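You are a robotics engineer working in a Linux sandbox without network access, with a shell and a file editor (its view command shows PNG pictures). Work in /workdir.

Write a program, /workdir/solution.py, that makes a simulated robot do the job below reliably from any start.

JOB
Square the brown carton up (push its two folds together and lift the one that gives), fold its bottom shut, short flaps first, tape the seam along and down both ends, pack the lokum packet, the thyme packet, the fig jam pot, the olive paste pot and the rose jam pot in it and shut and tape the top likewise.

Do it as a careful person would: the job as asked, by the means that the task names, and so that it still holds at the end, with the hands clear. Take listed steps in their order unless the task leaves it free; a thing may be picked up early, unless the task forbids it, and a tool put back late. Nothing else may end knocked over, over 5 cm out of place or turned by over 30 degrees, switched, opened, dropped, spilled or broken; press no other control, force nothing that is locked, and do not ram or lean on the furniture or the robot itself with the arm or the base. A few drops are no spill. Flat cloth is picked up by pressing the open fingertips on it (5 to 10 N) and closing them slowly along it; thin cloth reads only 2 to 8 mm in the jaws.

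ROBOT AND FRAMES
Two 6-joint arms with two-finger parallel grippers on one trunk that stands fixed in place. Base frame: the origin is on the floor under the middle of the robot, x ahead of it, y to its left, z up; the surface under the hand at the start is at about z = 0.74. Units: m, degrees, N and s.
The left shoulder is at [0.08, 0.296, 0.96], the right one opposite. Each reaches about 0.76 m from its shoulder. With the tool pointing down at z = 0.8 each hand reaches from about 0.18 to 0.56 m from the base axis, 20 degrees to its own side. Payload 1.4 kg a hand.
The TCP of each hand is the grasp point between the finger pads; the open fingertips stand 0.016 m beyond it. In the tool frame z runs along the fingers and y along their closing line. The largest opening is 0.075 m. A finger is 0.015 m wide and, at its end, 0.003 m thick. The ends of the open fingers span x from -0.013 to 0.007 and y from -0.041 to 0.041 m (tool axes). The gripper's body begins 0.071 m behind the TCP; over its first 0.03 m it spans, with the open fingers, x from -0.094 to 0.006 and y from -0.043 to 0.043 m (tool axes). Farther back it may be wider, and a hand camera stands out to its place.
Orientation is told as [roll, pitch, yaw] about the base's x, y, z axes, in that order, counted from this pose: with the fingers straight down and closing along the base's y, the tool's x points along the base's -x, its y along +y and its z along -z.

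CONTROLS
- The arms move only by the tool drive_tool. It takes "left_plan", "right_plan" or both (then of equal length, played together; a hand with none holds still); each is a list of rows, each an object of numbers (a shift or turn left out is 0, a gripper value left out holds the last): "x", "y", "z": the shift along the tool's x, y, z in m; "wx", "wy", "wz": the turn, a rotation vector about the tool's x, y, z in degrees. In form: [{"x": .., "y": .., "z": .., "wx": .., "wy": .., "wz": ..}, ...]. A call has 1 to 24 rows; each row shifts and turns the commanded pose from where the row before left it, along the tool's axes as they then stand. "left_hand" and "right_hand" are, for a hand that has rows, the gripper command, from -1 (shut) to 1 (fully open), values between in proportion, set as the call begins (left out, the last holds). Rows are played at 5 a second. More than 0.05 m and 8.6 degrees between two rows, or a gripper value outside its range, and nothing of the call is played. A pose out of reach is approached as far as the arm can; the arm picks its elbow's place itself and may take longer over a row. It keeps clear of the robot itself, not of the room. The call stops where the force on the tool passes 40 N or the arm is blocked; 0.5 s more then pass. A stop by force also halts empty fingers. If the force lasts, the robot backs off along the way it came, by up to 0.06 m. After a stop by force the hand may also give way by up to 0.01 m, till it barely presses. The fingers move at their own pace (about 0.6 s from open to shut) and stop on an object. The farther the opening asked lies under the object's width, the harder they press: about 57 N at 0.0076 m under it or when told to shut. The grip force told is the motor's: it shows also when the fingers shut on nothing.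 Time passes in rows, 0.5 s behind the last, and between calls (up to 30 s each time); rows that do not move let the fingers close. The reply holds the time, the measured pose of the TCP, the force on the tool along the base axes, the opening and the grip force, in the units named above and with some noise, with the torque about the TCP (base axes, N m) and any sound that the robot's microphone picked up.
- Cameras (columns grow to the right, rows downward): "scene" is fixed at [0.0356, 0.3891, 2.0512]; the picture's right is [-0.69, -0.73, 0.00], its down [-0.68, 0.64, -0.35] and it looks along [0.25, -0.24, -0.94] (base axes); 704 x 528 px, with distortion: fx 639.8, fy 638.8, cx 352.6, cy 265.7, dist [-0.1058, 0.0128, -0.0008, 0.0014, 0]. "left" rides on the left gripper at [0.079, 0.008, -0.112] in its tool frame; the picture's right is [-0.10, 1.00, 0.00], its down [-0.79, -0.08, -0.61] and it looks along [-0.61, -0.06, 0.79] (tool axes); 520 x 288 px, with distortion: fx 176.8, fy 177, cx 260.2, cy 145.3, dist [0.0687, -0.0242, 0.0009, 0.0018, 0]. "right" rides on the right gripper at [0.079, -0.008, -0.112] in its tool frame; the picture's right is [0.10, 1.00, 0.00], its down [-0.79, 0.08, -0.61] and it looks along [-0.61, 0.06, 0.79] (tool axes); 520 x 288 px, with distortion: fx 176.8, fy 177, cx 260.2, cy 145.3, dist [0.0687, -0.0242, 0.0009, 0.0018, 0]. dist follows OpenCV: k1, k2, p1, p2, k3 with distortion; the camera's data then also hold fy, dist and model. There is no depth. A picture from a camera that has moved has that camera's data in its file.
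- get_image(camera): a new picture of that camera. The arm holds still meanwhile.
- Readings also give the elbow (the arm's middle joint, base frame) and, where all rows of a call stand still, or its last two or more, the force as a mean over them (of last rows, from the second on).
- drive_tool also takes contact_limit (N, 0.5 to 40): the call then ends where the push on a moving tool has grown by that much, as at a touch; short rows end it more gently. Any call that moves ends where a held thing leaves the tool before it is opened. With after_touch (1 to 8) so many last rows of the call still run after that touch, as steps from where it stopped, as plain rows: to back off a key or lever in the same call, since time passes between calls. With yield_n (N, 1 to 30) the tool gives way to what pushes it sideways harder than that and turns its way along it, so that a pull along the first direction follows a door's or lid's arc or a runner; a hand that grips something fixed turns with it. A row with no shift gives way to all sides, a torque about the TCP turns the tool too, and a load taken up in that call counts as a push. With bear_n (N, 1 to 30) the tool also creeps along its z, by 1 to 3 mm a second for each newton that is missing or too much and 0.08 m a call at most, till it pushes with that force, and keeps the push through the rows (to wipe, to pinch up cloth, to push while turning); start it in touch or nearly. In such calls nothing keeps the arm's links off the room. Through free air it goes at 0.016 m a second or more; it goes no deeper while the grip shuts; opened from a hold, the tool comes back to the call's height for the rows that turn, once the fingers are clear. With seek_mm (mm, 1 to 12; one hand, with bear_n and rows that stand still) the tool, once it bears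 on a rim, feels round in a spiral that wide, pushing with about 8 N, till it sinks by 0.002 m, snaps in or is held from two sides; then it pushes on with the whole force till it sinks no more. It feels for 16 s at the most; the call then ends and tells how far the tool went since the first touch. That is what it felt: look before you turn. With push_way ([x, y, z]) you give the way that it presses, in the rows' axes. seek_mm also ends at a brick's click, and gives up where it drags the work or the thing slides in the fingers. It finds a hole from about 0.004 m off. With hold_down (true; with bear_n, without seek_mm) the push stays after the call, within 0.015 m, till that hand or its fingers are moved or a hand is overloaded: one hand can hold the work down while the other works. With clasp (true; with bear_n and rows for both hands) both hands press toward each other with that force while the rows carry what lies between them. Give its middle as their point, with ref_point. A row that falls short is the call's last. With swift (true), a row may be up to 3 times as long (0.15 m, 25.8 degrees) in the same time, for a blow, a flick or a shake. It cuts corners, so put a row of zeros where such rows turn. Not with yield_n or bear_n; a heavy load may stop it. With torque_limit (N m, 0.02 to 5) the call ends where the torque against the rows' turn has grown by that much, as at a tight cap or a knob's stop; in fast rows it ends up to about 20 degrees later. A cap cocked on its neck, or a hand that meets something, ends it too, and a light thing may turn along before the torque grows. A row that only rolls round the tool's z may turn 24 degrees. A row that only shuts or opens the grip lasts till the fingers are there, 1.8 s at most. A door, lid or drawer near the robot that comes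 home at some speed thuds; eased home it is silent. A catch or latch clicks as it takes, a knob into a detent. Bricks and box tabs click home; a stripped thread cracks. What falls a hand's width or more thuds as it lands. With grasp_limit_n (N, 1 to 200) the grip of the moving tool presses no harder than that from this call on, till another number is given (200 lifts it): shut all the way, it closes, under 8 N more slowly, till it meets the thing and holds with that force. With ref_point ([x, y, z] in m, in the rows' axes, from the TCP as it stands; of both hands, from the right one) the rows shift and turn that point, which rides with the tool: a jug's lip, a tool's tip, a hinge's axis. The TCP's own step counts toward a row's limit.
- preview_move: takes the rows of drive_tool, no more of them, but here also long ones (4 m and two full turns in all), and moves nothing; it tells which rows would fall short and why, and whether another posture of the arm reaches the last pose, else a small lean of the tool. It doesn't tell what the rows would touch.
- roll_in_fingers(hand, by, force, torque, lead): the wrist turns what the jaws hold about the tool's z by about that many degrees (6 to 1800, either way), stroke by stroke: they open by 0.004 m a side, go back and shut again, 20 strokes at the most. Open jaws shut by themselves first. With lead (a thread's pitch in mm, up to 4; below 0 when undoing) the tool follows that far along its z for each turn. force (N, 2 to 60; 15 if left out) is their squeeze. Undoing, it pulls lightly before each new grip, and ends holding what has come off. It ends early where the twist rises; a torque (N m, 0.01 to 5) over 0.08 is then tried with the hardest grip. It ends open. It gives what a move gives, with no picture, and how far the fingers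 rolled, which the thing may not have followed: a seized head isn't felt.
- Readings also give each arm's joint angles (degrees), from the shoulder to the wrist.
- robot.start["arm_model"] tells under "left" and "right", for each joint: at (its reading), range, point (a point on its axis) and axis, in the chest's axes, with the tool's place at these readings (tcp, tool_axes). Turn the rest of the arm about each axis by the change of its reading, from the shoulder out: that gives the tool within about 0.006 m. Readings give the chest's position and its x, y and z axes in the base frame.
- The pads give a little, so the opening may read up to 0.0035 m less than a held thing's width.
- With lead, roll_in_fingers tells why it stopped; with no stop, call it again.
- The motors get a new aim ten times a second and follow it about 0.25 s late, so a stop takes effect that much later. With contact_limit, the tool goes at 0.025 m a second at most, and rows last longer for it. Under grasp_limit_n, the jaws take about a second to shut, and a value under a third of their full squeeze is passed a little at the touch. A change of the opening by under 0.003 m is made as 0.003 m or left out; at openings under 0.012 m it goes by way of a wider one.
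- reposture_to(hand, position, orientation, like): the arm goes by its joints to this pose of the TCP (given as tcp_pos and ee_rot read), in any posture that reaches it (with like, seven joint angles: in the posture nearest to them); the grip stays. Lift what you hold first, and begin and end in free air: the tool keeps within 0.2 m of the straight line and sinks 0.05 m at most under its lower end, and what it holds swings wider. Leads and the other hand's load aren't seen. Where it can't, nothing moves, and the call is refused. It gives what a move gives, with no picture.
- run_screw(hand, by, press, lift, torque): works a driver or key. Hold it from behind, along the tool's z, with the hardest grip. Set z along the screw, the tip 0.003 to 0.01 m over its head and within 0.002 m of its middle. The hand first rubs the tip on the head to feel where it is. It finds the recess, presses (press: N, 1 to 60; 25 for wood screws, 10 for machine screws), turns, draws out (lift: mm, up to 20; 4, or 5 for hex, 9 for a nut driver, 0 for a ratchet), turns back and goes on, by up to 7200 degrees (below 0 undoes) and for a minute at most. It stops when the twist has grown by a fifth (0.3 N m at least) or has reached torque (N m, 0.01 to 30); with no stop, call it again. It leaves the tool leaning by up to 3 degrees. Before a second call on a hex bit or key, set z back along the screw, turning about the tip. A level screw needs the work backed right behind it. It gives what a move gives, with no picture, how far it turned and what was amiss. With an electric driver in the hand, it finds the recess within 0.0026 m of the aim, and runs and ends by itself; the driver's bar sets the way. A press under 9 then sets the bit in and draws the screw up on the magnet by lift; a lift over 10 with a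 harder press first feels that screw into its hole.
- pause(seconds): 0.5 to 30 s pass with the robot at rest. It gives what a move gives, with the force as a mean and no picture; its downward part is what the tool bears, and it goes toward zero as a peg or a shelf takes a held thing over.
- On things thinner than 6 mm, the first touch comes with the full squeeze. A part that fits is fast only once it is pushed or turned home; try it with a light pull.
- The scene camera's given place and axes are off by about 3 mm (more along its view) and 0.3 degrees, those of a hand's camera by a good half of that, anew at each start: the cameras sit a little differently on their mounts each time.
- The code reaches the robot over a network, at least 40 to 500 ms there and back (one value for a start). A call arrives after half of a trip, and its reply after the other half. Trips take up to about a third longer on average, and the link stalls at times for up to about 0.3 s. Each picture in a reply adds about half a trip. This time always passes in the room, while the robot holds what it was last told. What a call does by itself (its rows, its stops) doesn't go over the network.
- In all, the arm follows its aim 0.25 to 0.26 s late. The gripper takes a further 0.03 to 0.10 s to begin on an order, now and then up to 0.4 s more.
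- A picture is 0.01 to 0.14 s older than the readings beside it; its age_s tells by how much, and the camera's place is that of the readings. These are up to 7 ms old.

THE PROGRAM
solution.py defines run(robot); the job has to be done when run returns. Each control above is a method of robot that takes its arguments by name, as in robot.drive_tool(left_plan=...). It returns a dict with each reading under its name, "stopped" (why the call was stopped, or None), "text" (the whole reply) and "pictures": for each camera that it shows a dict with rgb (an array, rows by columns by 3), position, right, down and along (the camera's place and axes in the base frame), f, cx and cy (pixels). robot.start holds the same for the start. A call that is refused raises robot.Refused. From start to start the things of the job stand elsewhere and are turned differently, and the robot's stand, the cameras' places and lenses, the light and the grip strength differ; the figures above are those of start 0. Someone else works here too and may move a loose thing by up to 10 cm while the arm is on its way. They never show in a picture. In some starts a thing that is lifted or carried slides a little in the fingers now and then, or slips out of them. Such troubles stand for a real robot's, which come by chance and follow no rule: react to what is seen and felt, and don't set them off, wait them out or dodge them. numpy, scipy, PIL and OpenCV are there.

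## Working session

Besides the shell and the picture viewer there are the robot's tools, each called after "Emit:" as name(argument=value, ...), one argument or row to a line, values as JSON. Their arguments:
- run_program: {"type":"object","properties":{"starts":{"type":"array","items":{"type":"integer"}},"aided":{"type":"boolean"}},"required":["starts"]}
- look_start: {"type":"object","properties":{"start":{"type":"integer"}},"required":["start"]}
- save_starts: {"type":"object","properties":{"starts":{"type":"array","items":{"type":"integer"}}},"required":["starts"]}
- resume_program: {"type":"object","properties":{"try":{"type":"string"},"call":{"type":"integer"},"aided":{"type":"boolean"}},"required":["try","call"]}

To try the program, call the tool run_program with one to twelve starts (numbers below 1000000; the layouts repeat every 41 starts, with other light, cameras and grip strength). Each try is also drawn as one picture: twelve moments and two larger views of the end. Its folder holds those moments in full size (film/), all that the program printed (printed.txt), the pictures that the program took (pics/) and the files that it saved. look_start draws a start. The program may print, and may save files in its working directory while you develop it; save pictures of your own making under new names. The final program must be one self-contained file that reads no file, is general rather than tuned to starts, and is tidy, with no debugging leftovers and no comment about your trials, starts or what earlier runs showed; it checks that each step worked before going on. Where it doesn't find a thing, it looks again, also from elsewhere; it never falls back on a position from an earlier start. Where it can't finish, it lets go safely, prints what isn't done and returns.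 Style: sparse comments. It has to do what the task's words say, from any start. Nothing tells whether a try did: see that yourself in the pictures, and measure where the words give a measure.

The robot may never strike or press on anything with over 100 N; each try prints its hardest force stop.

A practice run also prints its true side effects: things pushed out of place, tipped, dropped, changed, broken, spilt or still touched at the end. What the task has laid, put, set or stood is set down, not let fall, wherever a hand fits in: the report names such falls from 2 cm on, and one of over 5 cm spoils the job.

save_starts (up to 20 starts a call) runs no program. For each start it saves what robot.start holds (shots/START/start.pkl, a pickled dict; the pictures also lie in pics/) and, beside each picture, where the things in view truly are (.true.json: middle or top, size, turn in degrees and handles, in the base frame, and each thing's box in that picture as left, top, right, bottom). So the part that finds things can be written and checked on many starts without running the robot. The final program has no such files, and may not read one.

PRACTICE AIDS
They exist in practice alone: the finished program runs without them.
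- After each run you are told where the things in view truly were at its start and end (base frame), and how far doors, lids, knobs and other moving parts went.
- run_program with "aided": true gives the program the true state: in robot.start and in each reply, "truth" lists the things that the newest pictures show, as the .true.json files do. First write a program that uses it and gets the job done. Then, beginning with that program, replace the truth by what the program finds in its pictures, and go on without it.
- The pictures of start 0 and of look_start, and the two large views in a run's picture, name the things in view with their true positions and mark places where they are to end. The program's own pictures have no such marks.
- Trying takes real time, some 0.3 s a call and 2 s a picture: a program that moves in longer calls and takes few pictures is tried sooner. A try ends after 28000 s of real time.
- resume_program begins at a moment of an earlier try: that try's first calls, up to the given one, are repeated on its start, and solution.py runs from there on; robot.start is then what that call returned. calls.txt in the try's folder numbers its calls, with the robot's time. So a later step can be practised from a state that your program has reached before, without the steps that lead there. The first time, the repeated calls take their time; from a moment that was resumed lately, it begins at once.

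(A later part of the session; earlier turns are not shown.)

```bash
cd /workdir && cat steps.py
```

```text
from table import *

# ---------------------------------------------------------------- the job

def finger_at(point, R, width):
    """The pose that has the end of the lower finger at the point."""
    return tip_at(point, R, V(-0.001, -np.sign(R[2, 1]) * (width / 2 + 0.002), 0.016))


def flap_push(hinge, tool, angle, force=0, gap=0, radius=0.058, along=0, way=1):
    """The fingertips on a flap, to fold it in (way 1) or out (way -1). One that leans out is first pushed level."""
    face = hinge @ Pose(ry(angle) @ V(0, 0, FLAP), ry(max(angle, 0) if way > 0 else angle))
    return Aim(tip_at(face @ V(-CARD / 2 - way * (0.0065 + gap), along, radius - FLAP), tool), way * force * face.R[:, 0])


def flap_grip(carton, along, lean, flip, angle=-3):
    """The tool pinching the front flap."""
    flap = carton.hinge('front') @ Pose(R=ry(angle))
    return flap @ tip_at(V(-CARD / 2, along, FLAP - 0.025), rx(lean) @ rz(90 * flip) @ DOWN)


def gun_at(frame, y, z, lean, tilt=0):
    """The gun with its roller over the seam, its handle leaning the way it goes."""
    R = ry(tilt) @ -np.column_stack([V(0, sind(lean), cosd(lean)), V(0, cosd(lean), -sind(lean)), X])
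    return frame @ Pose(V(0, y, z) - R @ ROLLER, R)


SIDE_GRIPS = {'left': (0.05, -45, -1), 'right': (-0.05, 40, 1)}
SHORT = {'left': 'near', 'right': 'far'}
# Across and along the carton, and the hand's lean.
SLOTS = {'thyme packet': (0.029, 0.054, 3), 'lokum packet': (-0.029, 0.051, 3), 'fig jam pot': (0, -0.02, 15),
         'rose jam pot': (0.03, -0.064, 30), 'olive paste pot': (-0.03, -0.064, 30)}


class Job(Tidier):
    ledge = 0.0045

    def pin(self):
        """Pins the edge of the flat carton's lower layer, which stands out a little. False if the finger missed it."""
        def at(x, z):
            return finger_at(self.carton.frame @ V(x, 0.068, z), self.carton.frame.R @ axes(V(sind(32), 0, -cosd(32)), x=Y), 0.002)

        def height():
            return (self.left.pose @ at(0, 0).inv() @ (self.carton.frame @ V(0, 0.068, 0)))[2] - TABLE

        self.approach('left', [0], lambda _: [at(-0.135, 0.045)], 0, self.see)
        self.reach('left', at(-0.14, 0.015))
        self.move('left', at(-0.138, 0), Aim(at(-0.138, 0), -10 * Z), speed=0.03, wait=1)
        table = height()
        z = table + 0.005
        self.move('left', Aim(at(-0.138, 0), -Z), at(-0.136, z), at(-0.123, z), speed=0.03, wait=1)
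        hs = [height() - table]
        while height() < table + self.ledge and z < table + 0.016:
            z += 0.0012
            self.move('left', at(-0.122, z), wait=1)
            hs.append(height() - table)
        self.move('left', at(-0.114, z), speed=0.03, wait=1)
        hs.append(height() - table)
        self.move('left', Aim(at(-0.114, z - 0.003), 2 * self.carton.frame.R[:, 0] - 10 * Z), speed=0.03, wait=1)
        layers = round((height() - table) / CARD)
        self.note('pin', table, *hs, height() - table)
        self.ledge -= 0.0013 * np.sign(layers - 1)
        return layers == 1

    def open_flat(self):
        """Lifts the far fold while the lower layer is pinned, and bends the walls well past square."""
        def under(y, z):
            return finger_at(frame @ V(-0.105, y, z), frame.R @ rz(np.interp(y, (-0.12, 0), (0, 15))) @ axes(Y - Z, x=-X), 0.075)

        def lift(angle, force):
            normal = V(0, sind(angle), cosd(angle))
            return Aim(under(*(V(0, -0.03, 0.0035) + 0.123 * V(0, -cosd(angle), sind(angle)) - 0.005 * normal)[1:]), force * frame.R @ normal)

        frame = self.carton.frame
        self.travel('right', under(-0.2, 0.06), 0.075)
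        if pinned := self.pin():
            frame = self.carton.frame
            self.move('right', under(-0.2, 0.06), under(-0.195, 0.014), speed=0.08)
            self.move('right', Aim(under(-0.19, 0), -Z), Aim(under(-0.158, 0), frame.R[:, 1] - 0.5 * Z), speed=0.03, wait=1)
            self.move('right', *[lift(angle, 2) for angle in (8, 17, 30)], speed=0.03)
            self.move('right', *[lift(angle, 2.5) for angle in range(45, 121, 15)], speed=0.06, wait=8)
            self.move('right', lift(100, 1), lift(80, 1), lift(60, 0), lift(40, 0), lift(40, 0).pose + frame.R @ V(-0.02, -0.05, 0.05), speed=0.07)
            self.carton = self.carton.but(angle=55, keep='front')
        pose = self.left.aim.pose
        self.move('left', pose, pose + frame.R @ V(-0.02, 0, 0.015), pose + frame.R @ V(-0.05, 0.04, 0.1), speed=0.1)
        self.see(loose=['angle'] if pinned else [])

    def stand_up(self):
        """Hooks the upper flap of the lying carton, pinches it and stands the carton up by it."""
        def at(frame, point, pitch, width=0):
            R = ry(pitch) @ axes(V(cosd(3), sind(3), 0), y=-Z)
            return frame @ tip_at(point + 0.026 * ry(pitch)[:, 0], R, V(-0.003, width / 2, 0.016))

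        def hook(raised, width=0, shift=(0, 0, 0)):
            edge = self.carton.hinge('back') @ V(-CARD / 2, 0, FLAP)
            point = tall * X + ry(raised) @ V(-tall, 0, edge[2] - TABLE)
            return at(on_table(*edge[:2], self.carton.place[2]), point + shift, 25, width)

        tall = WALL + 2 * FLAP
        goal = on_table(self.fold_spot[0] + 0.025, self.fold_spot[1], 0)
        self.approach('right', [0], lambda _: [hook(0, 0.05, (-0.05, 0, -0.008))], 0.05, self.see)
        self.reach('right', hook(0, 0.05, (-0.05, 0, -0.008)))
        self.move('right', hook(0, 0.05, (0, 0, -0.008)), speed=0.06)
        self.move('right', hook(3, 0.022), hook(12, 0.022), speed=0.07, grip={'right': 0.022})
        self.move('right', hook(20), speed=0.07, grip={'right': 0}, wait=1, grasp_limit_n=200)
        if self.right.width < 0.001:
            return False
        start, end = hook(20), at(goal, tall * Z, 84)
        self.move('right', *[start.toward(end, t) + (0.008 + 0.03 * sind(180 * t) + 0.012 * (t < 1)) * Z for t in (0.25, 0.5, 0.75, 1)], wait=1)
        self.move('right', Aim(end, -1.0 * Z), speed=0.04, wait=1)
        held = self.right.width > 0.001
        self.move('right', end + 0.002 * Z, wait=1, grip={'right': 0.012})
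        self.rig.jaws('right', 0.045)
        self.move('right', end + V(-0.015, 0, 0.045), end + V(-0.04, -0.15, 0.04))
        upright = Carton('open', [*place_of(goal), self.carton.angle, 0, 0, 0, 0])
        self.carton = upright.but(upright.place + (goal.p + 0.018 * X - upright.hinge('back').p) * V(1, 1, 0))
        self.see()
        return held

    def square_up(self):
        self.place_flat()
        for _ in range(6):
            if self.carton.angle < 40:
                self.open_flat()
        if self.carton.angle < 40:
            raise Trouble('the flat carton does not open')
        self.park('left')
        if not self.stand_up():
            raise Trouble('the carton does not stand up')

    def flap_aims(self, goal, grip):
        poses = [flap_grip(self.carton.but(place), *grip) for place in (self.carton.place, self.carton.place if goal is None else goal)]
        return [back(poses[0], 0.025) + 0.03 * Z, *poses, back(poses[1], 0.025) + 0.03 * Z]

    def take_flap(self, hand, grips, goal=None):
        """Pinches the front flap, in a way that reaches the goal too."""
        aims = partial(self.flap_aims, goal)
        for _ in range(3):
            grip = self.approach(hand, grips, aims, 0.04, self.see, cost=lambda grip: 0.1 * abs(grip[1]) + 100 * abs(grip[0]))
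            self.move(hand, *aims(grip)[:2], speed=0.08)
            if self.rig.jaws(hand, 0, 40) > 0.001:
                self.move(hand, Aim(aims(grip)[1], -1.5 * Z))
                return grip
            self.leave_flap(hand)
        raise Trouble('the front flap is not to be taken')

    def leave_flap(self, hand):
        pose = self.arms[hand].aim.pose
        self.move(hand, pose)
        self.rig.jaws(hand, 0.035)
        self.move(hand, back(pose, 0.025) + 0.03 * Z, speed=0.1)

    def lead(self, hand, grip, goal):
        """Slides the carton to a place by the flap that the hand holds."""
        way = [self.carton.but(place) for place in np.linspace(self.carton.place, goal, 4)]
        self.follow(0.09, **{hand: [Aim(flap_grip(carton, *grip), -1.5 * Z) for carton in way[1:] + way[-1:]]})
        self.carton = way[-1]

    def shift(self, goal):
        """Slides the standing carton to a place, with as many grips as the turn takes."""
        grips = list(product((-0.04, 0, 0.04), range(-40, 41, 10), (1, -1)))
        for attempt in range(5):
            miss = goal - self.carton.place
            if np.hypot(*miss[:2]) < 0.01 + 0.003 * attempt and abs(miss[2]) < 3 + attempt:
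                return
            for share in (1, 0.7, 0.5, 0.3):
                stage = self.carton.place + share * miss
                grip = self.choose('right', grips, partial(self.flap_aims, stage), 0.04)
                if grip and self.margin('right', self.flap_aims(stage, grip), 0.04, self.space(skip=['carton'])) > 5:
                    break
            self.lead('right', self.take_flap('right', grips, stage), stage)
            self.leave_flap('right')
            self.see('scene', 'right')
        raise Trouble('the carton does not get to its place')

    def fold_short(self, hand):
        """Pushes a short flap in with both open fingers, which squares the walls too, and creases it."""
        def push(angle, force=0, gap=0):
            hinge = square.hinge(wall)
            lean, spin = np.interp(angle, (0, 120, 150), ((45, 34, 27), (32, 25, 24))[hand == 'right']), (3, 8)[hand == 'right']
            tool = turn(SIDE[hand] * spin * hinge.R @ ry(angle)[:, 0]) @ hinge.R @ leaning(0, lean)
            return flap_push(hinge, tool, angle, force, gap, along=-SIDE[hand] * np.interp(angle, (30, 75), (0.012, 0.003)))

        wall = SHORT[hand]
        for _ in range(3):
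            square, start = self.carton.but(angle=90, keep='front'), max(0, self.carton.flaps[wall] - 10)
            gap = 0.025 + 0.1 * max(0, cosd(self.carton.angle) / sind(self.carton.angle)) * (hand == 'right')
            self.travel(hand, push(start, 0, gap), 0.075)
            self.move(hand, push(start, 0, gap - 0.02), push(start, 2), *[push(angle, 4.5) for angle in range(15, 121, 15) if angle > start], speed=0.06)
            self.sweep({hand: push}, (130, 138, 144, 144), lambda _: 5, 7.5)
            self.note('crease', wall)
            self.robot.pause(seconds=15)
            self.move(hand, *map(push, (120, 100, 80)), push(50, 0, 0.02), push(50, 0, 0.02).pose + 0.03 * SIDE[hand] * square.frame.R[:, 1] + 0.04 * Z, speed=0.1)
            self.carton = square.but(**{wall: 88})
            self.see(loose=['angle', wall])
            if self.carton.flaps[wall] > 78:
                return
        raise Trouble(f'the {wall} short flap does not stay folded')

    def bend_back_flap(self):
        """Folds the back flap half way by its corner, pressing down so that the carton stays."""
        def at(angle, force=0, out=0):
            flap = self.carton.hinge('back') @ Pose(R=ry(angle))
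            return Aim(back(flap @ tip_at(V(-CARD / 2, -0.076, 0.052), rx(63) @ rz(90) @ DOWN), out), -force * Z)

        for _ in range(3):
            self.approach('left', [0], lambda _: [at(self.carton.flaps['back'], out=0.045)], 0.035, lambda: self.see('scene', 'left'))
            start = self.carton.flaps['back']
            self.move('left', at(start, out=0.045), at(start), speed=0.07, wait=1)
            if held := self.rig.jaws('left', 0, 200) > 0.001:
                self.move('left', at(start, 7), *[at(angle, 7) for angle in (15, 28, 40, 52) if angle > start], speed=0.06, spin=25, wait=4)
                self.note('crease', 'half')
                start = 28
                self.move('left', at(40, 4), at(start))
            self.rig.jaws('left', 0.03)
            self.move('left', at(start, out=0.05), speed=0.08)
            if held:
                self.carton = self.carton.but(back=start)
                return
        raise Trouble('the back flap is not to be taken')

    def fold_longs(self):
        """The right hand holds both short flaps down till the back flap lies on them, and then folds the front flap."""
        def push(wall, angle, force=0, gap=0):
            tool, along, first = (leaning(10, 37), -0.012, 0) if wall == 'front' else (leaning(-145, 55) @ rz(-70), -0.005, 25)
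            return flap_push(self.carton.hinge(wall), self.carton.frame.R @ tool, angle, force, gap, np.interp(angle, (first, 88), (0.062, 0.049)), along)

        def hold(up, force=0, aside=0):
            return Aim(self.carton.frame @ tip_at(V(-0.043 - 0.1 * max(up, 0), -aside, self.carton.rim + up), leaning(0, 14)), -force * Z)

        rear, front = partial(push, 'back'), partial(push, 'front')
        angles = (6, 14, 24, 36, 50, 65, 78, 88, 88)
        self.approach('right', [0], lambda _: [hold(0.085, aside=0.008)], 0.075, lambda: self.see('scene', 'right'))
        self.reach('right', hold(0.04, aside=0.008).pose, speed=0.08)
        self.move('right', hold(0.012, 1), hold(-0.009, 3.5), speed=0.05)
        self.carton = self.carton.but(far=96, near=96)
        self.bend_back_flap()
        self.approach('left', [0], lambda _: [rear(22, 0, 0.02)], 0, lambda: self.see('scene', 'left', loose=['back']))
        self.move('left', rear(22, 0, 0.02), rear(24), speed=0.05)
        folded = self.sweep({'left': rear}, angles[3:], lambda angle: np.interp(angle, (25, 55, 90), (0, 4, 6.5)), 10, {'right': hold(-0.009, 3.5)})
        self.note('crease', 'back')
        self.move('left', rear(89, 10 * folded))
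        self.move('right', hold(0), hold(0.085), speed=0.1)
        if folded:
            self.carton = self.carton.but(back=89, far=90, near=90)
            self.approach('right', [0], lambda _: [front(-4, 0, 0.025)], 0, self.see)
            self.move('right', front(-4, 0, 0.025), front(-4), speed=0.05)
            folded = self.sweep({'right': front}, angles, lambda angle: np.interp(angle, (0, 20, 90), (0, 4, 6.5)), 10, {'left': self.left.aim})
            self.note('crease', 'front')
            self.robot.pause(seconds=6)
            self.rig.move(**{hand: [push(75), push(50), push(35), push(30, 0, 0.03)] for hand, push in (('left', rear), ('right', front))}, speed=0.08)
        self.carton = self.carton.but(front=52, back=52)
        self.see(loose=['front', 'back'])
        if min(self.carton.flaps.values()) < 35:
            raise Trouble('the long flaps do not fold')

    def fold_bottom_shorts(self):
        grip = self.take_flap('left', [SIDE_GRIPS['left']])
        self.lead('left', grip, self.carton.place + self.fold_spot - self.carton.but(angle=90, keep='front').place)
        self.see()
        self.fold_short('right')
        self.take_flap('right', [SIDE_GRIPS['right']])
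        self.leave_flap('left')
        self.fold_short('left')
        self.leave_flap('right')

    def shut(self):
        self.park('left')
        self.shift(self.tape_spots[self.carton.stance])
        self.fold_longs()

    def take_gun(self):
        """Turns the lying gun so that the hand can take it the way that it tapes, and lifts it."""
        def aims(_):
            pose = lying_gun(self.places['tape gun']) @ TAPING_GRIP
            return [pose + 0.07 * Z, pose]

        def handy(place):
            poses = [lying_gun(place) @ grip + z * Z for grip in (TAPING_GRIP, gun_grip(-0.08, 25, -1)) for z in (0, 0.07)]
            return min(map(self.right.room, poses)) > 12

        for _ in range(3):
            if min(map(self.right.room, aims(0))) < 5:
                goal = next(filter(handy, self.spots('tape gun', range(-30, 91, 10), ())), None)
                if goal is None:
                    raise Trouble('there is no room to turn the tape gun')
                self.slide_gun(goal)
            self.travel('right', aims(0)[0], 0.06)
            self.locate('tape gun', 'right')
            if min(map(self.right.room, aims(0))) < 5 or aims(0)[0].gap(self.right.aim.pose)[0] > 0.02:
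                continue
            self.reach('right', aims(0)[0])
            self.reach('right', aims(0)[1], speed=0.08)
            if 0.018 < self.rig.jaws('right', 0, 200) < 0.027:
                self.right.load, self.held['right'] = (4.5, TAPING_GRIP.inv() @ V(0.02, -0.005, 0)), placed(TAPING_GRIP.inv(), GUN_BALLS)
                self.move('right', aims(0)[1] + 0.1 * Z, speed=0.08)
                self.gun_rest = self.places.pop('tape gun')
                return
            self.rig.jaws('right', 0.06)
            self.move('right', aims(0)[0])
        raise Trouble('the tape gun is not to be taken')

    def lay_gun(self):
        pose = lying_gun(self.gun_rest) @ TAPING_GRIP
        self.travel('right', pose + 0.08 * Z)
        self.move('right', pose + 0.012 * Z, speed=0.1)
        self.move('right', pose, speed=0.03)
        self.right.load, self.held['right'], self.places['tape gun'] = None, NOTHING, self.gun_rest
        self.move('right', pose - 0.002 * Z, speed=0.03)
        self.rig.jaws('right', 0.06)
        self.move('right', pose + 0.07 * Z)

    def hold_flaps(self):
        """Presses both long flaps down with the open left hand."""
        def press(angle, force):
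            point = V(0, 0.05, self.carton.rim + CARD + 0.031 * cosd(angle) / sind(angle))
            return Aim(self.carton.frame @ tip_at(point, leaning(-90, 35)), -force * Z)

        self.approach('left', [0], lambda _: [press(45, 0).pose + 0.03 * Z], 0.075, lambda: self.see('scene', 'left'))
        self.move('left', press(45, 0), press(55, 2), press(70, 8), press(88, 14), speed=0.06, wait=1)
        self.carton = self.carton.but(front=89, back=89, near=90, far=90)
        self.see('scene', 'left')

    def run_tape(self):
        """Up the far wall, along the seam and down the near wall, where the blade cuts."""
        def roll(y, z, lean, ahead=0, down=0, tilt=0):
            return Aim(gun_at(frame, y, z, lean, tilt) @ TAPING_GRIP, frame.R @ V(0, ahead, -down), TAPING_GRIP.inv() @ ROLLER)

        def roller():
            return frame.inv() @ self.right.pose @ TAPING_GRIP.inv() @ ROLLER

        def hold(force, up=0, out=0):
            return Aim(frame @ tip_at(V(out, -0.025, top + up), leaning(-150, 52)), force * frame.R @ V(0, 0.2, -1))

        frame, top = self.carton.frame, self.carton.rim + CARD
        level = top + 0.007
        self.travel('right', roll(-0.14, level + 0.02, -5))
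        self.move('right', roll(-0.14, level + 0.02, -5), roll(-0.14, level - 0.07, -8), speed=0.08)
        self.move('right', roll(-0.118, level - 0.07, -8), roll(-0.118, level - 0.07, -8, 5), speed=0.04, wait=1)
        wall = roller()[1]
        self.note('gun wall', level - top, wall)
        self.follow(right=[roll(wall, level - depth, -6, 5) for depth in (0.06, 0.042, 0.03, 0.025)])
        wall = roller()[1]
        self.move('right', roll(wall, level - 0.025, -6), roll(wall - 0.004, level - 0.02, -5), roll(wall - 0.002, level + 0.004, -5),
                  roll(wall + 0.021, level + 0.004, -5), speed=0.04)
        self.follow(right=[roll(wall + 0.021, level, -5, 0, 0.01), roll(wall + 0.021, level, -5, 0, 5.5),
                           roll(wall + 0.04, level, 5, 0, 6), roll(wall + 0.06, level + 0.002, 15, 0, 6)])
        self.note('gun top')
        pose = self.left.aim.pose
        self.move('left', pose, pose + frame.R @ V(0, 0.01, 0.03))
        self.move('left', frame @ tip_at(V(0.12, 0.07, top + 0.06), leaning(-120, 55)), grip={'left': 0})
        for y, lean in ((-0.02, 28), (0.02, 42), (0.055, 55), (0.08, 62)):
            self.follow(0.05, 1.5, right=[roll(y, roller()[2], lean, 0, 6)])
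        self.move('left', hold(0, 0.04, 0.06), hold(0, 0.025, 0.015), hold(0, 0.008))
        self.move('left', hold(0), hold(14), speed=0.05)
        self.note('gun end')
        level = roller()[2]
        for y in np.arange(0.086, 0.14, 0.008):
            self.follow(drag=1.5, right=[roll(y, level, 65, 0, 4.8)])
            if roller()[2] < level - 0.012:
                break
        y = wall + 0.232
        for depth in np.arange(0.024, 0.06, 0.006):
            self.follow(drag=2.5, right=[roll(y + 0.005, level - depth, 66, tilt=3)])
            if roller()[2] < level - 0.025:
                break
        self.follow(drag=1.5, right=[roll(y, level - 0.03, 66, -2.5, tilt=3), roll(y, level - 0.032, 66, -5.5, tilt=3)])
        y = roller()[1]
        self.follow(drag=2.5, right=[roll(y, level - depth, 71 - 180 * depth, -6, tilt=depth * 120) for depth in (0.042, 0.054, 0.066)])
        self.note('gun down')
        self.follow(right=[roll(roller()[1], level - 0.066, lean, -4, tilt=8) for lean in (48, 33)])
        y = roller()[1]
        self.move('left', hold(9))
        self.move('right', roll(y, level - 0.06, 50, -2, tilt=5), roll(y + 0.006, level - 0.055, 55, tilt=3), speed=0.05)
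        self.move('left', hold(0), hold(0, 0.025, 0.015), hold(0, 0.04, 0.06), hold(0, 0.07, 0.1))
        self.move('right', roll(y + 0.025, level - 0.045, 50, tilt=3), roll(y + 0.03, level + 0.02, 45), speed=0.08)

    def tape(self):
        self.take_gun()
        self.hold_flaps()
        self.run_tape()
        self.park('left')
        self.lay_gun()
        self.see(loose=['front', 'back'])
        if min(self.carton.flaps.values()) < 75:
            raise Trouble('the tape does not hold')

    def turn_over(self):
        """Lifts the carton between two fingertips under its centre of weight, so that it swings over. They grip only when nearly level."""
        def pivot(hand, option, y, z, gap=0, force=0):
            side, point = SIDE[hand], V(0, 0, 0.016)
            pose = tip_at(V(side * (WIDE / 2 + CARD + gap), y, z), leaning(90 + 90 * side + option[0], 78) @ rz(option[1]), point)
            return Aim(self.carton.frame @ pose, -side * force * self.carton.frame.R[:, 0], point)

        def both(*way, **options):
            self.rig.move(**{hand: [pivot(hand, chosen[hand], *at) for at in way] for hand in SIDE}, **options)
            self.note('tips', way[-1])

        chosen, options = {}, list(product((5, 10, 15, 20), (0, -15)))
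        for hand in SIDE:
            inside = (self.carton.frame @ Pose((0, 0, 0.13)), V(WIDE / 2 - 0.002, LONG / 2 + 0.04, 0.14))
            space = self.space(skip=['carton'], more=[inside])
            chosen[hand] = self.approach(hand, options, lambda option: [pivot(hand, option, 0.012, *at) for at in ((0.084, 0.025), (0.084,), (0.16,))],
                                         0, lambda: self.see('scene', hand), space=space, cost=lambda option: 0.1 * option[0])
        for hand in SIDE:
            self.reach(hand, pivot(hand, chosen[hand], 0.012, 0.084, 0.012).pose)
        both((0.012, 0.084, 0.002), (0.012, 0.084, 0, 5), speed=0.04, wait=1)
        both((-0.008, 0.114, 0, 5), (-0.018, 0.162, 0, 5), speed=0.06, wait=10)
        both((-0.018, 0.125, 0, 5), (-0.012, 0.088, 0, 5), speed=0.05)
        both((-0.012, 0.088), (-0.012, 0.094, 0.025), speed=0.05)
        self.carton = Carton('sealed', [*self.carton.place, 90, 0, 0, 0, 0])
        self.see()

    def splay(self):
        """Bends the short flaps outward, to make room for the hand."""
        def push(hand, angle, force=0, gap=0):
            azimuth, leans = ((-90, (8, 0)), (-30, (12, 25)))[hand == 'right']
            tool = self.carton.frame.R @ leaning(azimuth, np.interp(-angle, (0, 70), leans))
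            return flap_push(self.carton.hinge(SHORT[hand]), tool, angle, force, gap, 0.056, way=-1)

        for hand in SIDE:
            self.approach(hand, [0], lambda _: [push(hand, 0, 0, 0.012).pose + 0.04 * Z], 0, lambda: self.see('scene', hand))
        self.rig.move(**{hand: [push(hand, 0, 0, 0.012).pose + 0.04 * Z, push(hand, 0, 0, 0.012), push(hand, 0)] for hand in SIDE}, speed=0.07)
        self.sweep({hand: partial(push, hand) for hand in SIDE}, range(-10, -71, -15), lambda angle: np.interp(-angle, (0, 20, 70), (0, 3, 4)), 7)
        self.robot.pause(seconds=6)
        self.rig.move(**{hand: [push(hand, -55), push(hand, -25), push(hand, -25).pose + 0.04 * Z] for hand in SIDE}, speed=0.1)
        self.carton = self.carton.but(near=-39, far=-39)
        self.see(loose=['near', 'far'])

    def pack_good(self, name):
        _, half, is_round = GOODS[name]
        across, along, lean = SLOTS[name]
        along -= 0.018 * (not is_round)

        def pick(option):
            pose = good_grip(name, self.places[name], *option)
            return [back(pose, 0.06), pose, pose + 0.06 * Z]

        def put(x, y, z, lean):
            return self.carton.frame @ tip_at(V(x, y, z + 2 * half[2] - 0.011), ry(-400 * x) @ leaning(-90, lean), HOLD)

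        width = 2 * half[1] + 0.024
        option = self.approach('left', good_grips(name, self.places[name]), pick, width, lambda: self.locate(name, 'left'),
                               space=self.space('left', (name, 'tray')), cost=lambda option: 0.3 * abs(option[1] - lean))
        self.reach('left', pick(option)[0])
        self.move('left', pick(option)[1], speed=0.07, wait=1)
        self.rig.jaws('left', 0, 12)
        self.move('left', pick(option)[2])
        if self.left.width < 2 * half[1] - 0.008:
            return False
        del self.places[name]
        self.held['left'] = np.array([[*HOLD + 0.012 * Z, 0.035]])
        self.travel('left', put(0, -0.03, 0.195, 25))
        self.see('scene', 'left')
        way = [put(0, -0.03, 0.195, 25), put(0, np.clip(along, -0.04, 0), 0.12, max(lean, 15)), put(0.8 * across, along, 0.062, lean)]
        self.move('left', *way, speed=0.08)
        self.reach('left', way[-1], 0.003)
        self.move('left', put(across, along, 0.02, lean), Aim(put(across, along, 0.013, lean), -Z), speed=0.05, wait=1)
        self.note('put', name)
        self.rig.jaws('left', self.left.width + 0.012)
        self.held['left'] = NOTHING
        self.move('left', *way[::-1], speed=0.12)
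        self.note('left', name)
        return True

    def pack(self):
        self.park('left')
        self.shift(self.pack_spot)
        self.splay()
        self.park('right')
        for name in SLOTS:
            if not any(self.pack_good(name) for _ in range(3)):
                raise Trouble(f'the {name} is not to be taken')

    def fold_top_shorts(self):
        def push(hand, angle, force=0, gap=0):
            lean = np.interp(angle, (-20, 40, 100, 145), (0, 38, 38, 30))
            tool = leaning(-90, lean) if hand == 'left' else ry(-12) @ rx(lean) @ leaning(55, 0)
            return flap_push(self.carton.hinge(SHORT[hand]), self.carton.frame.R @ tool, angle if hand == 'left' else min(angle, 122), force, gap, 0.053)

        start = min(self.carton.flaps['near'], self.carton.flaps['far'])
        for hand in SIDE:
            self.approach(hand, [0], lambda _: [push(hand, start, 0, 0.018)], 0, lambda: self.see('scene', hand))
        self.rig.move(**{hand: [push(hand, start, 0, 0.018), push(hand, start)] for hand in SIDE}, speed=0.06)
        self.sweep({hand: partial(push, hand) for hand in SIDE}, [*np.arange(start + 12, 135, 18), 142, 150],
                   lambda angle: np.interp(angle - start, (0, 20, 130), (0, 3, 4.5)), 7)
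        self.robot.pause(seconds=12)
        self.rig.move(**{hand: [*(push(hand, angle) for angle in (130, 110, 90)), push(hand, 60, 0, 0.01),
                                push(hand, 60, 0, 0.01).pose + 0.04 * Z + 0.02 * SIDE[hand] * self.carton.frame.R[:, 1]] for hand in SIDE}, speed=0.1)
        self.carton = self.carton.but(near=90, far=72)
        self.see(loose=['near', 'far'])

    def put_back(self):
        self.slide_gun(self.homes['tape gun'])
        home = Space([(on_table(*self.homes['tray']), BULK['tray'])])
        for shift in np.arange(0, 0.3, 0.02):
            goal = self.carton.place - shift * Y
            if home.clearance(box_balls(on_table(*goal), V(WIDE / 2, LONG / 2, 0.001), 0.012)).min() > 0.015:
                break
        self.drag(goal, self.carton.rim + CARD, [(0, 0)], (WIDE / 2, LONG / 2))
        self.park('right')
        self.slide_tray(self.homes['tray'])
        self.park('left')

    def note(self, *words):
        pass
```

```bash
cd /workdir && cat work.py table.py
```

```text
from room import *

# ---------------------------------------------------------------- moving about and looking round

NOTHING = np.zeros((0, 4))


def pose_of(aim):
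    return aim.pose if isinstance(aim, Aim) else aim


def across(v, way):
    return v - way * (way @ v) / (way @ way + 1e-9)


def lookouts(hand, mount):
    """Postures to look from, with their cameras' places and axes."""
    rng, found = np.random.default_rng(1), []
    while len(found) < 2500:
        R = leaning(rng.uniform(-180, 180), rng.uniform(0, 75)) @ rz(rng.uniform(-180, 180))
        pose = Pose(rng.uniform((0.2, -0.2, 0.8), (0.62, 0.65, 1.1)) * V(1, SIDE[hand], 1), R)
        q, room = solve(hand, pose)
        if room > 12 and q[2] > 45:
            found.append((q, (pose @ mount).p, (pose @ mount).R))
    return [np.array(column) for column in zip(*found)]


def in_sight(places, frames, points):
    """The share of the points that each hand camera shows past its own fingers."""
    x, y, z = np.einsum('cpi,cij->jcp', points - places[:, None], frames)
    return ((z > 0.08) & (abs(x) < 1.25 * z) & (y > -0.72 * z) & (y < np.where(abs(x) < 0.55 * z, -0.1, 0.65) * z)).mean(1)


class Worker:
    def __init__(self, robot):
        self.robot, self.rig = robot, Rig(robot)
        self.arms, self.left, self.right = self.rig.arms, self.rig.left, self.rig.right
        self.eyes = Eyes(self.rig)
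        self.lookouts = {hand: lookouts(hand, self.eyes.mounts[hand]) for hand in SIDE}
        self.held = {hand: NOTHING for hand in SIDE}
        self.things = {'table': [TOP], 'unknown': [(Pose((0.6, 0, TABLE)), V(0.46, 0.9, 0.07)), (Pose((0.83, -0.15, TABLE)), V(0.3, 0.5, 0.3))]}
        self.places, self.carton, self.bias, self.led = {}, None, dict.fromkeys(SIDE, 0), {}

    def move(self, hand, *aims, **options):
        self.bias[hand] = 0
        self.led.pop(hand, None)
        return self.rig.move(**{hand: list(aims)}, **options)

    def space(self, hand=None, skip=(), more=(), passing=()):
        """What the hand has to keep clear of, the other arm on its way included; without a hand, the room alone."""
        boxes = [*TRUNK, *more] + [box for name, boxes in self.things.items() if name not in skip for box in boxes]
        boxes += [(on_table(*place), BULK[name]) for name, place in self.places.items() if name not in skip]
        if self.carton and 'carton' not in skip:
            boxes += self.carton.plates()
        others = [np.vstack([self.balls(other, pose_of(aim)) for aim in [self.arms[other].aim, *passing]])
                  for other in SIDE if hand not in (other, None)]
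        return Space(boxes, *others)

    def balls(self, hand, pose, width=None):
        arm = self.arms[hand]
        return arm_balls(arm, arm.solve(pose), np.vstack([hand_balls(arm.width if width is None else width), self.held[hand]]))

    def margin(self, hand, aims, width, space):
        """The least of the degrees to the joints' limits and the millimetres to the room, fingertips aside."""
        arm, poses = self.arms[hand], [pose_of(aim) for aim in aims]
        room = min(arm.room(pose) for pose in poses)
        if room < 0:
            return room - 100
        return min(room, min(1000 * np.delete(space.clearance(self.balls(hand, pose, width)), FINGERTIPS).min() + 4 for pose in poses))

    def choose(self, hand, options, aims, width=0, space=None, cost=lambda option: 0, ample=14):
        """The option whose aims the arm reaches best, or None."""
        space, best = space or self.space(skip=['carton']), (-np.inf, None, None)
        for option in sorted(options, key=cost):
            if ample - cost(option) <= best[0]:
                break
            margin = self.margin(hand, aims(option), width, space)
            best = max(best, (min(margin, ample) - cost(option), margin, option), key=lambda entry: entry[0])
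        return best[2] if best[1] >= 0 else None

    def travel(self, hand, goal, width=None, skip=(), margin=0.02):
        arm = self.arms[hand]
        balls = np.vstack([hand_balls(max(arm.width, width or 0)), self.held[hand]])
        grip = {} if width is None else {hand: width}
        for _ in range(3):
            if arm.astray:
                self.rig.anchor(hand)
            way = find_way(arm, arm.solve(arm.aim.pose), arm.solve(pose_of(goal)), self.space(hand, skip), balls, margin)
            if self.move(hand, *map(arm.forward, way), joints=True, speed=0.22, spin=40, grip=grip):
                return
        raise Trouble(f'the {hand} arm is stopped on its way')

    def approach(self, hand, options, aims, width, look, **how):
        """Goes to the first aim of the best option and looks; anew if the thing has been moved meanwhile."""
        for _ in range(4):
            option = self.choose(hand, options, aims, width, **how)
            if option is None:
                raise Trouble(f'the {hand} hand cannot get there')
            start = pose_of(aims(option)[0])
            self.travel(hand, start, width)
            look()
            if start.gap(pose_of(aims(option)[0]))[0] < 0.02:
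                return option
        raise Trouble('the thing does not stay in its place')

    def reach(self, hand, pose, within=0.0015, speed=0.06):
        """Gets the fingertips to a pose in free air exactly."""
        self.move(hand, pose, speed=speed, wait=1)
        for _ in range(3):
            if np.linalg.norm(self.arms[hand].tip - pose @ TIP) > within:
                self.rig.settle(hand)

    def follow(self, speed=0.04, drag=0, **ways):
        """Takes the hands through their aims against a drag, and takes out the error across each aim's force."""
        for aims in zip(*ways.values()):
            aims, sent = dict(zip(ways, aims)), {}
            for hand, aim in aims.items():
                step = across(aim.pose @ aim.at - self.led.get(hand, self.arms[hand].aim.pose) @ aim.at, aim.force)
                sent[hand] = Aim(aim.pose + self.bias[hand], aim.force + drag * step / max(np.linalg.norm(step), 0.005), aim.at)
            self.rig.move(**sent, speed=speed, spin=25)
            for hand, aim in aims.items():
                miss = across(aim.pose @ aim.at - self.arms[hand].pose @ aim.at, aim.force)
                self.led[hand], self.bias[hand] = aim.pose, np.clip(self.bias[hand] + 0.6 * miss, -0.015, 0.015)

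    def sweep(self, pushes, angles, force, most, braces={}):
        """Takes each hand through its aims push(angle, force), adding the force that it lacks to keep up. A brace holds the carton in place."""
        def capped(f):
            return f * min(1, most / (np.linalg.norm(f) + 1e-9))

        extra = dict.fromkeys(SIDE, 0)
        for angle in angles:
            aims = {hand: push(angle, force(angle)) for hand, push in pushes.items()}
            for _ in range(3):
                added = {hand: capped(aim.force + extra[hand]) - aim.force for hand, aim in aims.items()}
                counter = -sum(aim.force for aim in aims.values()) * V(0.5, 0.5, 0)
                added.update({hand: capped(counter + extra[hand]) for hand in braces})
                every = {**aims, **braces}
                self.rig.move(**{hand: Aim(aim.pose, aim.force + added[hand]) for hand, aim in every.items()}, speed=0.07)
                extra = {hand: added[hand] + 0.8 * self.arms[hand].lack() for hand in aims}
                extra.update({hand: added[hand] - counter + 0.8 * self.arms[hand].lack(V(1, 1, 0)) * V(1, 1, 0) for hand in braces})
                self.note('sweep', angle, every)
                lag = sum(np.linalg.norm((aim.pose @ TIP - self.arms[hand].tip) * V(1, 1, hand in aims)) for hand, aim in every.items())
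                if lag < 0.007 * len(every):
                    break
            if lag > 0.012 + 0.006 * len(every):
                return False
        return True

    @lru_cache(1)
    def slide_way(self, start, goal, half, skip):
        """Places to slide a thing through, clear of the others."""
        space = self.space(skip=('table', 'carton', *skip))
        outline = box_balls(Pose((0, 0, 0.01)), V(*half[:2], 0.001), 0.012)
        start, goal = V(*start), V(*goal[:2], start[2] + wrap(goal[2] - start[2]))
        ways = []
        for dx, dy, share in product((0, -0.03, 0.03, -0.06, 0.06), (0, -0.03, 0.03, -0.06, 0.06), (0.5, 0.15, 0.85)):
            middle = start + (goal - start) * V(0.5, 0.5, share) + V(dx, dy, 0)
            way = np.vstack([np.linspace(start, middle, 4), np.linspace(middle, goal, 4)[1:]])
            gaps = [space.clearance(placed(on_table(*place), outline)).min() for place in way]
            ways.append((np.minimum(gaps, 0.01).sum() - 0.05 * np.hypot(dx, dy) - 0.002 * abs(share - 0.5), way))
        return max(ways, key=lambda entry: entry[0])[1]

    def watch(self, hand, points, distance=0.33, berth=0.06, unlike=None):
        """Takes the hand to where its camera shows the points and the arm doesn't hide them from above."""
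        arm, space = self.arms[hand], self.space(hand)
        joints, places, frames = self.lookouts[hand]
        ways = points.mean(0) - places
        score = (in_sight(places, frames, points) - 3 * abs(np.linalg.norm(ways, axis=1) - distance) + 0.4 * np.minimum(-ways[:, 2] / distance, 0.7)
                 - 0.002 * np.abs(joints - arm.joints).max(1) + 1.5 * np.minimum(SIDE[hand] * -ways[:, 1], 0.1))
        if unlike is not None:
            score += 3 * np.minimum(np.linalg.norm(places - unlike, axis=1), 0.2)
        rays = points - self.eyes.scene.p
        rays /= np.linalg.norm(rays, axis=1, keepdims=True)
        best = (-np.inf, None)
        for k in np.argsort(-score):
            if score[k] < best[0]:
                break
            balls = arm_balls(arm, joints[k], hand_balls(0))
            if space.clearance(balls).min() > berth:
                hidden = np.linalg.norm(np.cross((balls[:, :3] - self.eyes.scene.p)[:, None], rays), axis=2) < balls[:, 3:] + 0.01
                best = max(best, (score[k] - hidden.any(0).mean(), k))
        self.travel(hand, arm.forward(joints[best[1]]), 0)

    def views(self, *cameras):
        return [self.eyes.view(camera) for camera in cameras or ('scene', 'left', 'right')]

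    def park(self, hand):
        self.travel(hand, Pose((0.24, 0.55 * SIDE[hand], 1.0), leaning(55 * SIDE[hand], 15)), 0 if not len(self.held[hand]) else None, margin=0.03)

    def tour(self, hand, marks, count=12):
        """Views of the marks from postures as unlike as can be."""
        arm, space = self.arms[hand], self.space(hand)
        joints, places, frames = self.lookouts[hand]
        share = [in_sight(places, frames, points) for points in marks]
        good = np.argsort(np.maximum(np.linalg.norm(places - marks[0].mean(0), axis=1), 0.55) - np.minimum(share[0], 0.5), kind='stable')[:400]
        good = [k for k in good if space.clearance(arm_balls(arm, joints[k], hand_balls(0))).min() > 0.05]
        chosen, apart = [], np.full(len(good), 200.0)
        for _ in range(count):
            chosen.append(good[np.argmax(apart * (1 + share[0][good] + share[1][good]))])
            apart = np.minimum(apart, np.linalg.norm((joints[good] - joints[chosen[-1]]) * V(1, 1, 1, 1, 1, 0.6), axis=1))
        views = []
        while chosen:
            chosen.sort(key=lambda k: -np.abs(joints[k] - arm.joints).max())
            self.travel(hand, arm.forward(joints[chosen.pop()]), 0, margin=0.035)
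            views += self.views(hand)
        self.park(hand)
        return views

    def survey(self):
        """Finds the arms' errors. Gives the views that this took."""
        for hand in SIDE:
            self.park(hand)
        views = self.views()
        self.eyes.learn_wood(views)
        leaflet = find_leaflet(views[:1], find_front(views[:1]))
        if leaflet is not None:
            self.things['unknown'][1:] = leaflet_boxes(leaflet)
        board = on_table(*(V(0.66, -0.15, 0) if leaflet is None else leaflet))
        marks = [board @ np.array([[x, y, 1.8 * x] for x in (0.02, 0.11) for y in (-0.15, 0, 0.15)]),
                 board @ np.array([[x, y, 0] for x in (-0.3, -0.12) for y in (-0.15, 0.15)])]
        for hand in SIDE:
            views += self.tour(hand, marks)
        self.eyes.learn_wood(views)
        matches = match_features(views)
        self.eyes.calibrate(views, matches, (0.1, 0.07, 0.05, 0.03, 0.02, 0.015, 0.01, 0.007))
        self.eyes.calibrate(views, matches, (0.012, 0.009, 0.006, 0.005, 0.004, 0.004), find_flat(views))
        for arm in self.arms.values():
            arm.rebase()
        return views

    def seek(self, what, hand, finder, middle, views=None):
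        """What the finder makes of the views; where that is nothing, of wider ones from other places."""
        views = views or self.views('scene', hand)
        for radius in (0.1, 0.14, 0.18, None):
            found = finder(views)
            if found is not None:
                return found
            if radius is None or len(self.held[hand]):
                raise Trouble(f'the {what} is not to be seen')
            self.watch(hand, ring(V(*middle[:2], TABLE), radius, 0.03), 0.25 + radius, unlike=self.eyes.place(hand, self.arms[hand].joints).p)
            views = self.views('scene', hand)

    def locate(self, name, hand, views=None, middle=None, radius=0.14):
        middle = self.places[name] if middle is None else middle
        self.places[name] = self.seek(name, hand, lambda views: find_thing(views, name, near(middle, radius)), middle, views)

    def see(self, *cameras, loose=()):
        """Finds the carton anew. The angles named as loose may be far from what was expected."""
        self.carton = fit_carton(self.views(*cameras), self.carton, loose)
from work import *

# ---------------------------------------------------------------- setting the table in order

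ROLLER = V(0.142, -0.057, 0)
GUN_BALLS = np.array([[x, -0.023, 0, 0.019] for x in np.linspace(-0.14, -0.02, 6)]
                     + [[0.037 + 0.03 * cosd(a), 0.003 + 0.03 * sind(a), 0, 0.034] for a in range(0, 360, 60)]
                     + [[0.13, -0.047, -0.012, 0.022], [0.13, -0.047, 0.012, 0.022], [0.1, -0.04, 0, 0.03]])
HOLD = V(-0.003, 0, 0.006)
FLAT, FLAT_SPOTS = (0.122, 0.172), list(product((0, -0.04, 0.04), (0, -0.05, 0.05)))


def gun_grip(along, lean, flip):
    """The tool in the gun's axes; with a flip of 1 its camera faces the roller."""
    return tip_at(V(along, -0.023, -0.018), axes(V(sind(lean), 0, -cosd(lean)), x=flip * X))


TAPING_GRIP = gun_grip(-0.045, 15, 1)


def back(pose, by):
    return pose @ Pose((0, 0, -by))


def carried(place, start, goal):
    """Where a place gets to on a thing that goes from start to goal."""
    return place_of(on_table(*goal) @ on_table(*start).inv() @ on_table(*place))


def good_grips(name, place):
    """The ways to take a good, as azimuth and lean."""
    azimuths = range(-180, 180, 15) if GOODS[name][2] else (place[2], place[2] + 180)
    radial = heading(place[:2] - V(0.06, 0.3))
    return [(azimuth, lean) for azimuth in azimuths if abs(wrap(azimuth - radial)) < 112 for lean in range(0, 36, 5)]


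def good_grip(name, place, azimuth, lean):
    """Packets are taken beyond their middle, so that the hand stays clear of the carton's near wall."""
    _, half, is_round = GOODS[name]
    point = standing_good(name, place).p + (half[2] - 0.011) * Z + 0.018 * (not is_round) * rz(azimuth)[:, 0]
    return tip_at(point, leaning(azimuth, lean), HOLD)


class Tidier(Worker):
    def look_round(self):
        views = self.survey()
        self.front = find_front(views)
        leaflet = self.seek('leaflet', 'right', lambda views: find_leaflet(views, self.front), V(self.front + 0.42, -0.15), views)
        self.things['unknown'][1:], self.things['leaflet'] = [], leaflet_boxes(leaflet)
        self.rear = leaflet[0] + (leaflet[1] + 0.08) * np.tan(np.radians(leaflet[2]))
        self.carton = flat_carton(self.seek('carton', 'right', find_flat, V(self.front + 0.2, -0.2), views))
        self.locate('tape gun', 'right', views, V(self.front + 0.25, -0.55), 0.27)
        self.locate('lokum packet', 'left', views, V(self.front + 0.28, 0.2), 0.36)
        self.watch('left', ring(V(*self.places['lokum packet'][:2], TABLE), 0.15, 0.03), 0.36)
        close = self.views('scene', 'left')
        self.locate('tray', 'left', views + close, self.places['lokum packet'], 0.12)
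        for name in GOODS:
            self.locate(name, 'left', close, self.places['tray'], 0.13)
        self.homes = dict(self.places)
        self.ground = chart(views + close, 'wood', 0)
        for place, half in [(self.carton.place, V(0.12, 0.17)), *((place, BULK[name]) for name, place in self.places.items())]:
            self.ground[(abs(on_table(*place).inv() @ GRID)[..., :2] < half[:2] + 0.012).all(-1)] = 1
        del self.things['unknown']
        self.plan_spots()

    def plan_spots(self):
        self.flat_spot = V(np.clip(self.rear - 0.132, 0.412, max(0.44, self.front + 0.155)), -0.09, 0)
        self.fold_spot = V(max(self.front + 0.09, 0.41), -0.12, 0)
        x = np.clip(self.rear - 0.13, 0.41, 0.422)
        self.tape_spots = {'open': V(x, -0.08, 56), 'sealed': V(x, -0.08, 46)}
        x = np.clip(self.front + 0.105, 0.37, 0.43)
        y = 0.3 - np.sqrt(0.467 ** 2 - (x - 0.06) ** 2)
        self.pack_spot = V(x, y, heading(V(x - 0.06, y - 0.3)) + 90)

    def spots(self, name, turns, skip, around=0.24):
        """Places for a thing on the bare table, clear of the others and of the work on the carton; the nearest first."""
        here, half = self.places[name], BULK[name]
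        work = [(on_table(*self.flat_spot), V(0.135, 0.19, 0.1)), (on_table(*self.tape_spots['sealed']), V(0.09, 0.16, 0.1)),
                (on_table(*self.pack_spot), V(0.085, 0.115, 0.1))]
        others, work = self.space(skip=('table', name, *skip)), Space(work)
        footprint = box_balls(Pose((0, 0, 0.01)), V(*half[:2], 0.001), 0.012)
        shifts = np.arange(-around, around + 0.01, 0.02)
        for shift in sorted(product(shifts, shifts, turns), key=lambda d: np.hypot(d[0], d[1]) + 0.0006 * abs(d[2])):
            balls = placed(on_table(*here + shift), footprint)
            if lookup(self.ground, (balls[None, :, 1::-1] - GRID[0, 0, 1::-1]) / CELL).clip(-0.5, 0.5).mean() > 0.36:
                if work.clearance(balls).min() > -0.004 and others.clearance(balls).min() > 0.002:
                    yield here + shift

    def slide(self, hand, name, goal, grips, grip, width, least, along=()):
        """Pinches a loose thing and slides it to a place, with the things along that stand on it."""
        def aims(option):
            way = self.slide_way(tuple(self.places[name]), tuple(goal), tuple(BULK[name]), (name, *along))
            poses = [on_table(*place) @ grip(*option) for place in way]
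            return [poses[0] + 0.06 * Z, *poses, poses[-1] + 0.06 * Z]

        def look():
            before = self.places[name]
            self.locate(name, hand)
            if name == 'tray':
                self.places[name][2] = before[2] + wrap(self.places[name][2] - before[2], 180)
            for other in along:
                self.places[other] = carried(self.places[other], before, self.places[name])

        for attempt in range(5):
            miss = self.places[name] - goal
            if np.hypot(*miss[:2]) < 0.018 and abs(wrap(miss[2])) < 7:
                return
            if attempt == 4:
                raise Trouble(f'the {name} does not get to its place')
            way = aims(self.approach(hand, grips(), aims, width, look, space=self.space(hand, (name, *along)), cost=lambda option: 0.1 * abs(option[1])))
            self.reach(hand, way[1] + 0.02 * Z)
            self.reach(hand, way[1], speed=0.04)
            start = self.places[name]
            if self.rig.jaws(hand, 0, 40) > least:
                self.follow(0.08, **{hand: [Aim(pose, 0.5 * Z) for pose in way[2:-1] + way[-2:-1]]})
                self.move(hand, way[-2] + self.bias[hand] / 2)
                for other in (name, *along):
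                    self.places[other] = carried(self.places[other], start, goal)
            self.rig.jaws(hand, width)
            self.move(hand, self.arms[hand].aim.pose + 0.06 * Z, speed=0.1)
            look()

    def slide_gun(self, goal):
        grips = list(product((-0.05, -0.08, -0.11), (10, 25, 35, 45), (-1, 1)))
        self.slide('right', 'tape gun', goal, lambda: grips, lambda *way: Pose(0.029 * Z) @ gun_grip(*way), 0.06, 0.015)

    def slide_tray(self, goal):
        def grip(wall, lean, along, flip):
            return Pose(R=rz(wall)) @ tip_at(V(TRAY[wall % 180 // 90] - 0.002, along, 0.006), rx(lean) @ rz(90 * flip) @ DOWN)

        def grips():
            frame, goods = on_table(*self.places['tray']), Space([TOP] + [(on_table(*self.places[name]), BULK[name]) for name in inside])
            ways = [(wall, lean, along * (TRAY[1 - wall % 180 // 90] - 0.025), flip) for wall in range(0, 360, 90)
                    for lean in range(-45, 46, 15) for along in (0, -0.5, 0.5, -1, 1) for flip in (1, -1)]
            return [way for way in ways if np.delete(goods.clearance(placed(frame @ grip(*way), hand_balls(0.024))), FINGERTIPS).min() > -0.003
                    and all(np.linalg.norm((frame @ grip(*way)).p[:2] - self.places[name][:2]) > 0.045 for name in inside)]

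        inside = [name for name in GOODS if name in self.places]
        self.slide('left', 'tray', goal, grips, grip, 0.024, 0.0008, inside)

    def clear_tray(self):
        """Brings the goods within reach and the tray out of the way."""
        def in_reach(place, most):
            goods = {name: carried(self.places[name], self.places['tray'], place) for name in GOODS}
            return all(any(self.left.room(good_grip(name, at, *way)) > 8 for way in good_grips(name, at) if way[1] == most - 10 * (not GOODS[name][2]))
                       for name, at in goods.items())

        for place in self.spots('tray', range(-90, 91, 15), GOODS):
            if in_reach(place, 30):
                return self.slide_tray(place)
        raise Trouble('there is no room for the tray')

    def drag(self, goal, height, spots, half):
        """Drags the carton along, without turning it, with the open fingertips pressed on it."""
        def aims(option):
            x, y, roll, lean = option
            way = self.slide_way(tuple(self.carton.place), (*goal[:2], self.carton.place[2]), half, ())
            poses = [on_table(*place) @ tip_at(V(x, y, height), leaning(roll, lean)) for place in way]
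            return [poses[0] + 0.07 * Z, *poses, poses[-1] + 0.05 * Z]

        options = [(*spot, roll, lean) for spot in spots for roll in range(0, 360, 30) for lean in (0, 15, 30)]
        for attempt in range(6):
            if np.hypot(*(self.carton.place - goal)[:2]) < 0.012 + 0.003 * attempt:
                return
            way = aims(self.approach('right', options, aims, 0.075, lambda: self.see('scene', 'right'),
                                     cost=lambda option: 100 * np.hypot(*option[:2]) + 0.15 * option[3]))
            self.move('right', way[1] + 0.012 * Z, speed=0.1)
            self.move('right', way[1], Aim(way[1], -8 * Z), speed=0.04, wait=1)
            touch = self.right.tip
            self.follow(0.07, 2.5, right=[Aim(pose, -8 * Z) for pose in way[2:-1] + way[-2:-1]])
            self.carton = self.carton.but(self.carton.place + (self.right.tip - touch) * V(1, 1, 0))
            self.move('right', Aim(self.right.pose, -4 * Z), self.right.pose + 0.07 * Z, speed=0.1)
            self.see('scene', 'right')
        raise Trouble('the carton does not get to its place')

    def spin_flat(self, goal):
        """Slides and turns the flat carton under the fingertips of both hands."""
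        def aims(hand, option):
            way = self.slide_way(tuple(self.carton.place), tuple(goal), FLAT, ())
            point = rz(-way[:, 2].mean()) @ V(0, 0.095 * SIDE[hand], 0.009)
            poses = [tip_at(on_table(*place) @ point, leaning(*option)) for place in way]
            return [poses[0] + 0.06 * Z, *poses, poses[-1] + 0.05 * Z]

        chosen = {}
        self.park('right')
        for hand in SIDE:
            options = list(product(-SIDE[hand] * np.arange(10, 91, 20), (10, 20, 30, 40)))
            space = self.space(hand, ['carton'], passing=aims('left', chosen['left']) if chosen else ())
            chosen[hand] = self.approach(hand, options, partial(aims, hand), 0, lambda: self.see('scene', hand), space=space,
                                         cost=lambda option: 0.2 * option[1] - 0.03 * abs(option[0]) + 3)
        ways = {hand: aims(hand, option) for hand, option in chosen.items()}
        self.rig.move(**{hand: way[1] + 0.012 * Z for hand, way in ways.items()}, speed=0.1)
        self.rig.move(**{hand: [way[1], Aim(way[1], -6 * Z)] for hand, way in ways.items()}, speed=0.04, wait=1)
        self.follow(0.07, 2.5, **{hand: [Aim(pose, -6 * Z) for pose in way[2:-1] + way[-2:-1]] for hand, way in ways.items()})
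        self.rig.move(**{hand: [Aim(arm.pose, -3 * Z), arm.pose + 0.06 * Z] for hand, arm in self.arms.items()}, speed=0.1)
        self.carton = self.carton.but(goal)
        self.see()

    def place_flat(self):
        """Brings the flat carton to its spot; one that lies askew is turned where there is room for that."""
        def worth(shift):
            gaps = [space.clearance(placed(on_table(*(self.flat_spot + shift)[:2], yaw), outline)).min() for yaw in np.linspace(yaws, 0, 7)]
            return min(*gaps, 0.008) - 0.1 * np.linalg.norm(shift)

        space, outline = self.space(skip=('table', 'carton')), box_balls(Pose((0, 0, 0.01)), V(*FLAT, 0.001), 0.012)
        for _ in range(8):
            yaws = wrap(self.carton.place[2])
            spot = self.flat_spot + max((V(x, y, 0) for x in np.arange(0, -0.11, -0.02) for y in (0, -0.02, -0.04)), key=worth)
            if abs(yaws) < 7:
                self.park('left')
                return self.drag(self.flat_spot, 0.008, FLAT_SPOTS, FLAT)
            if np.hypot(*(self.carton.place - spot)[:2]) > 0.04:
                self.park('left')
                self.drag(spot, 0.008, FLAT_SPOTS, FLAT)
            self.spin_flat(V(*spot[:2], self.carton.place[2] - 50 * np.sign(yaws)) if abs(yaws) > 60 else self.flat_spot + V(0, 0, self.carton.place[2] - yaws))
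        raise Trouble('the flat carton does not turn')
```

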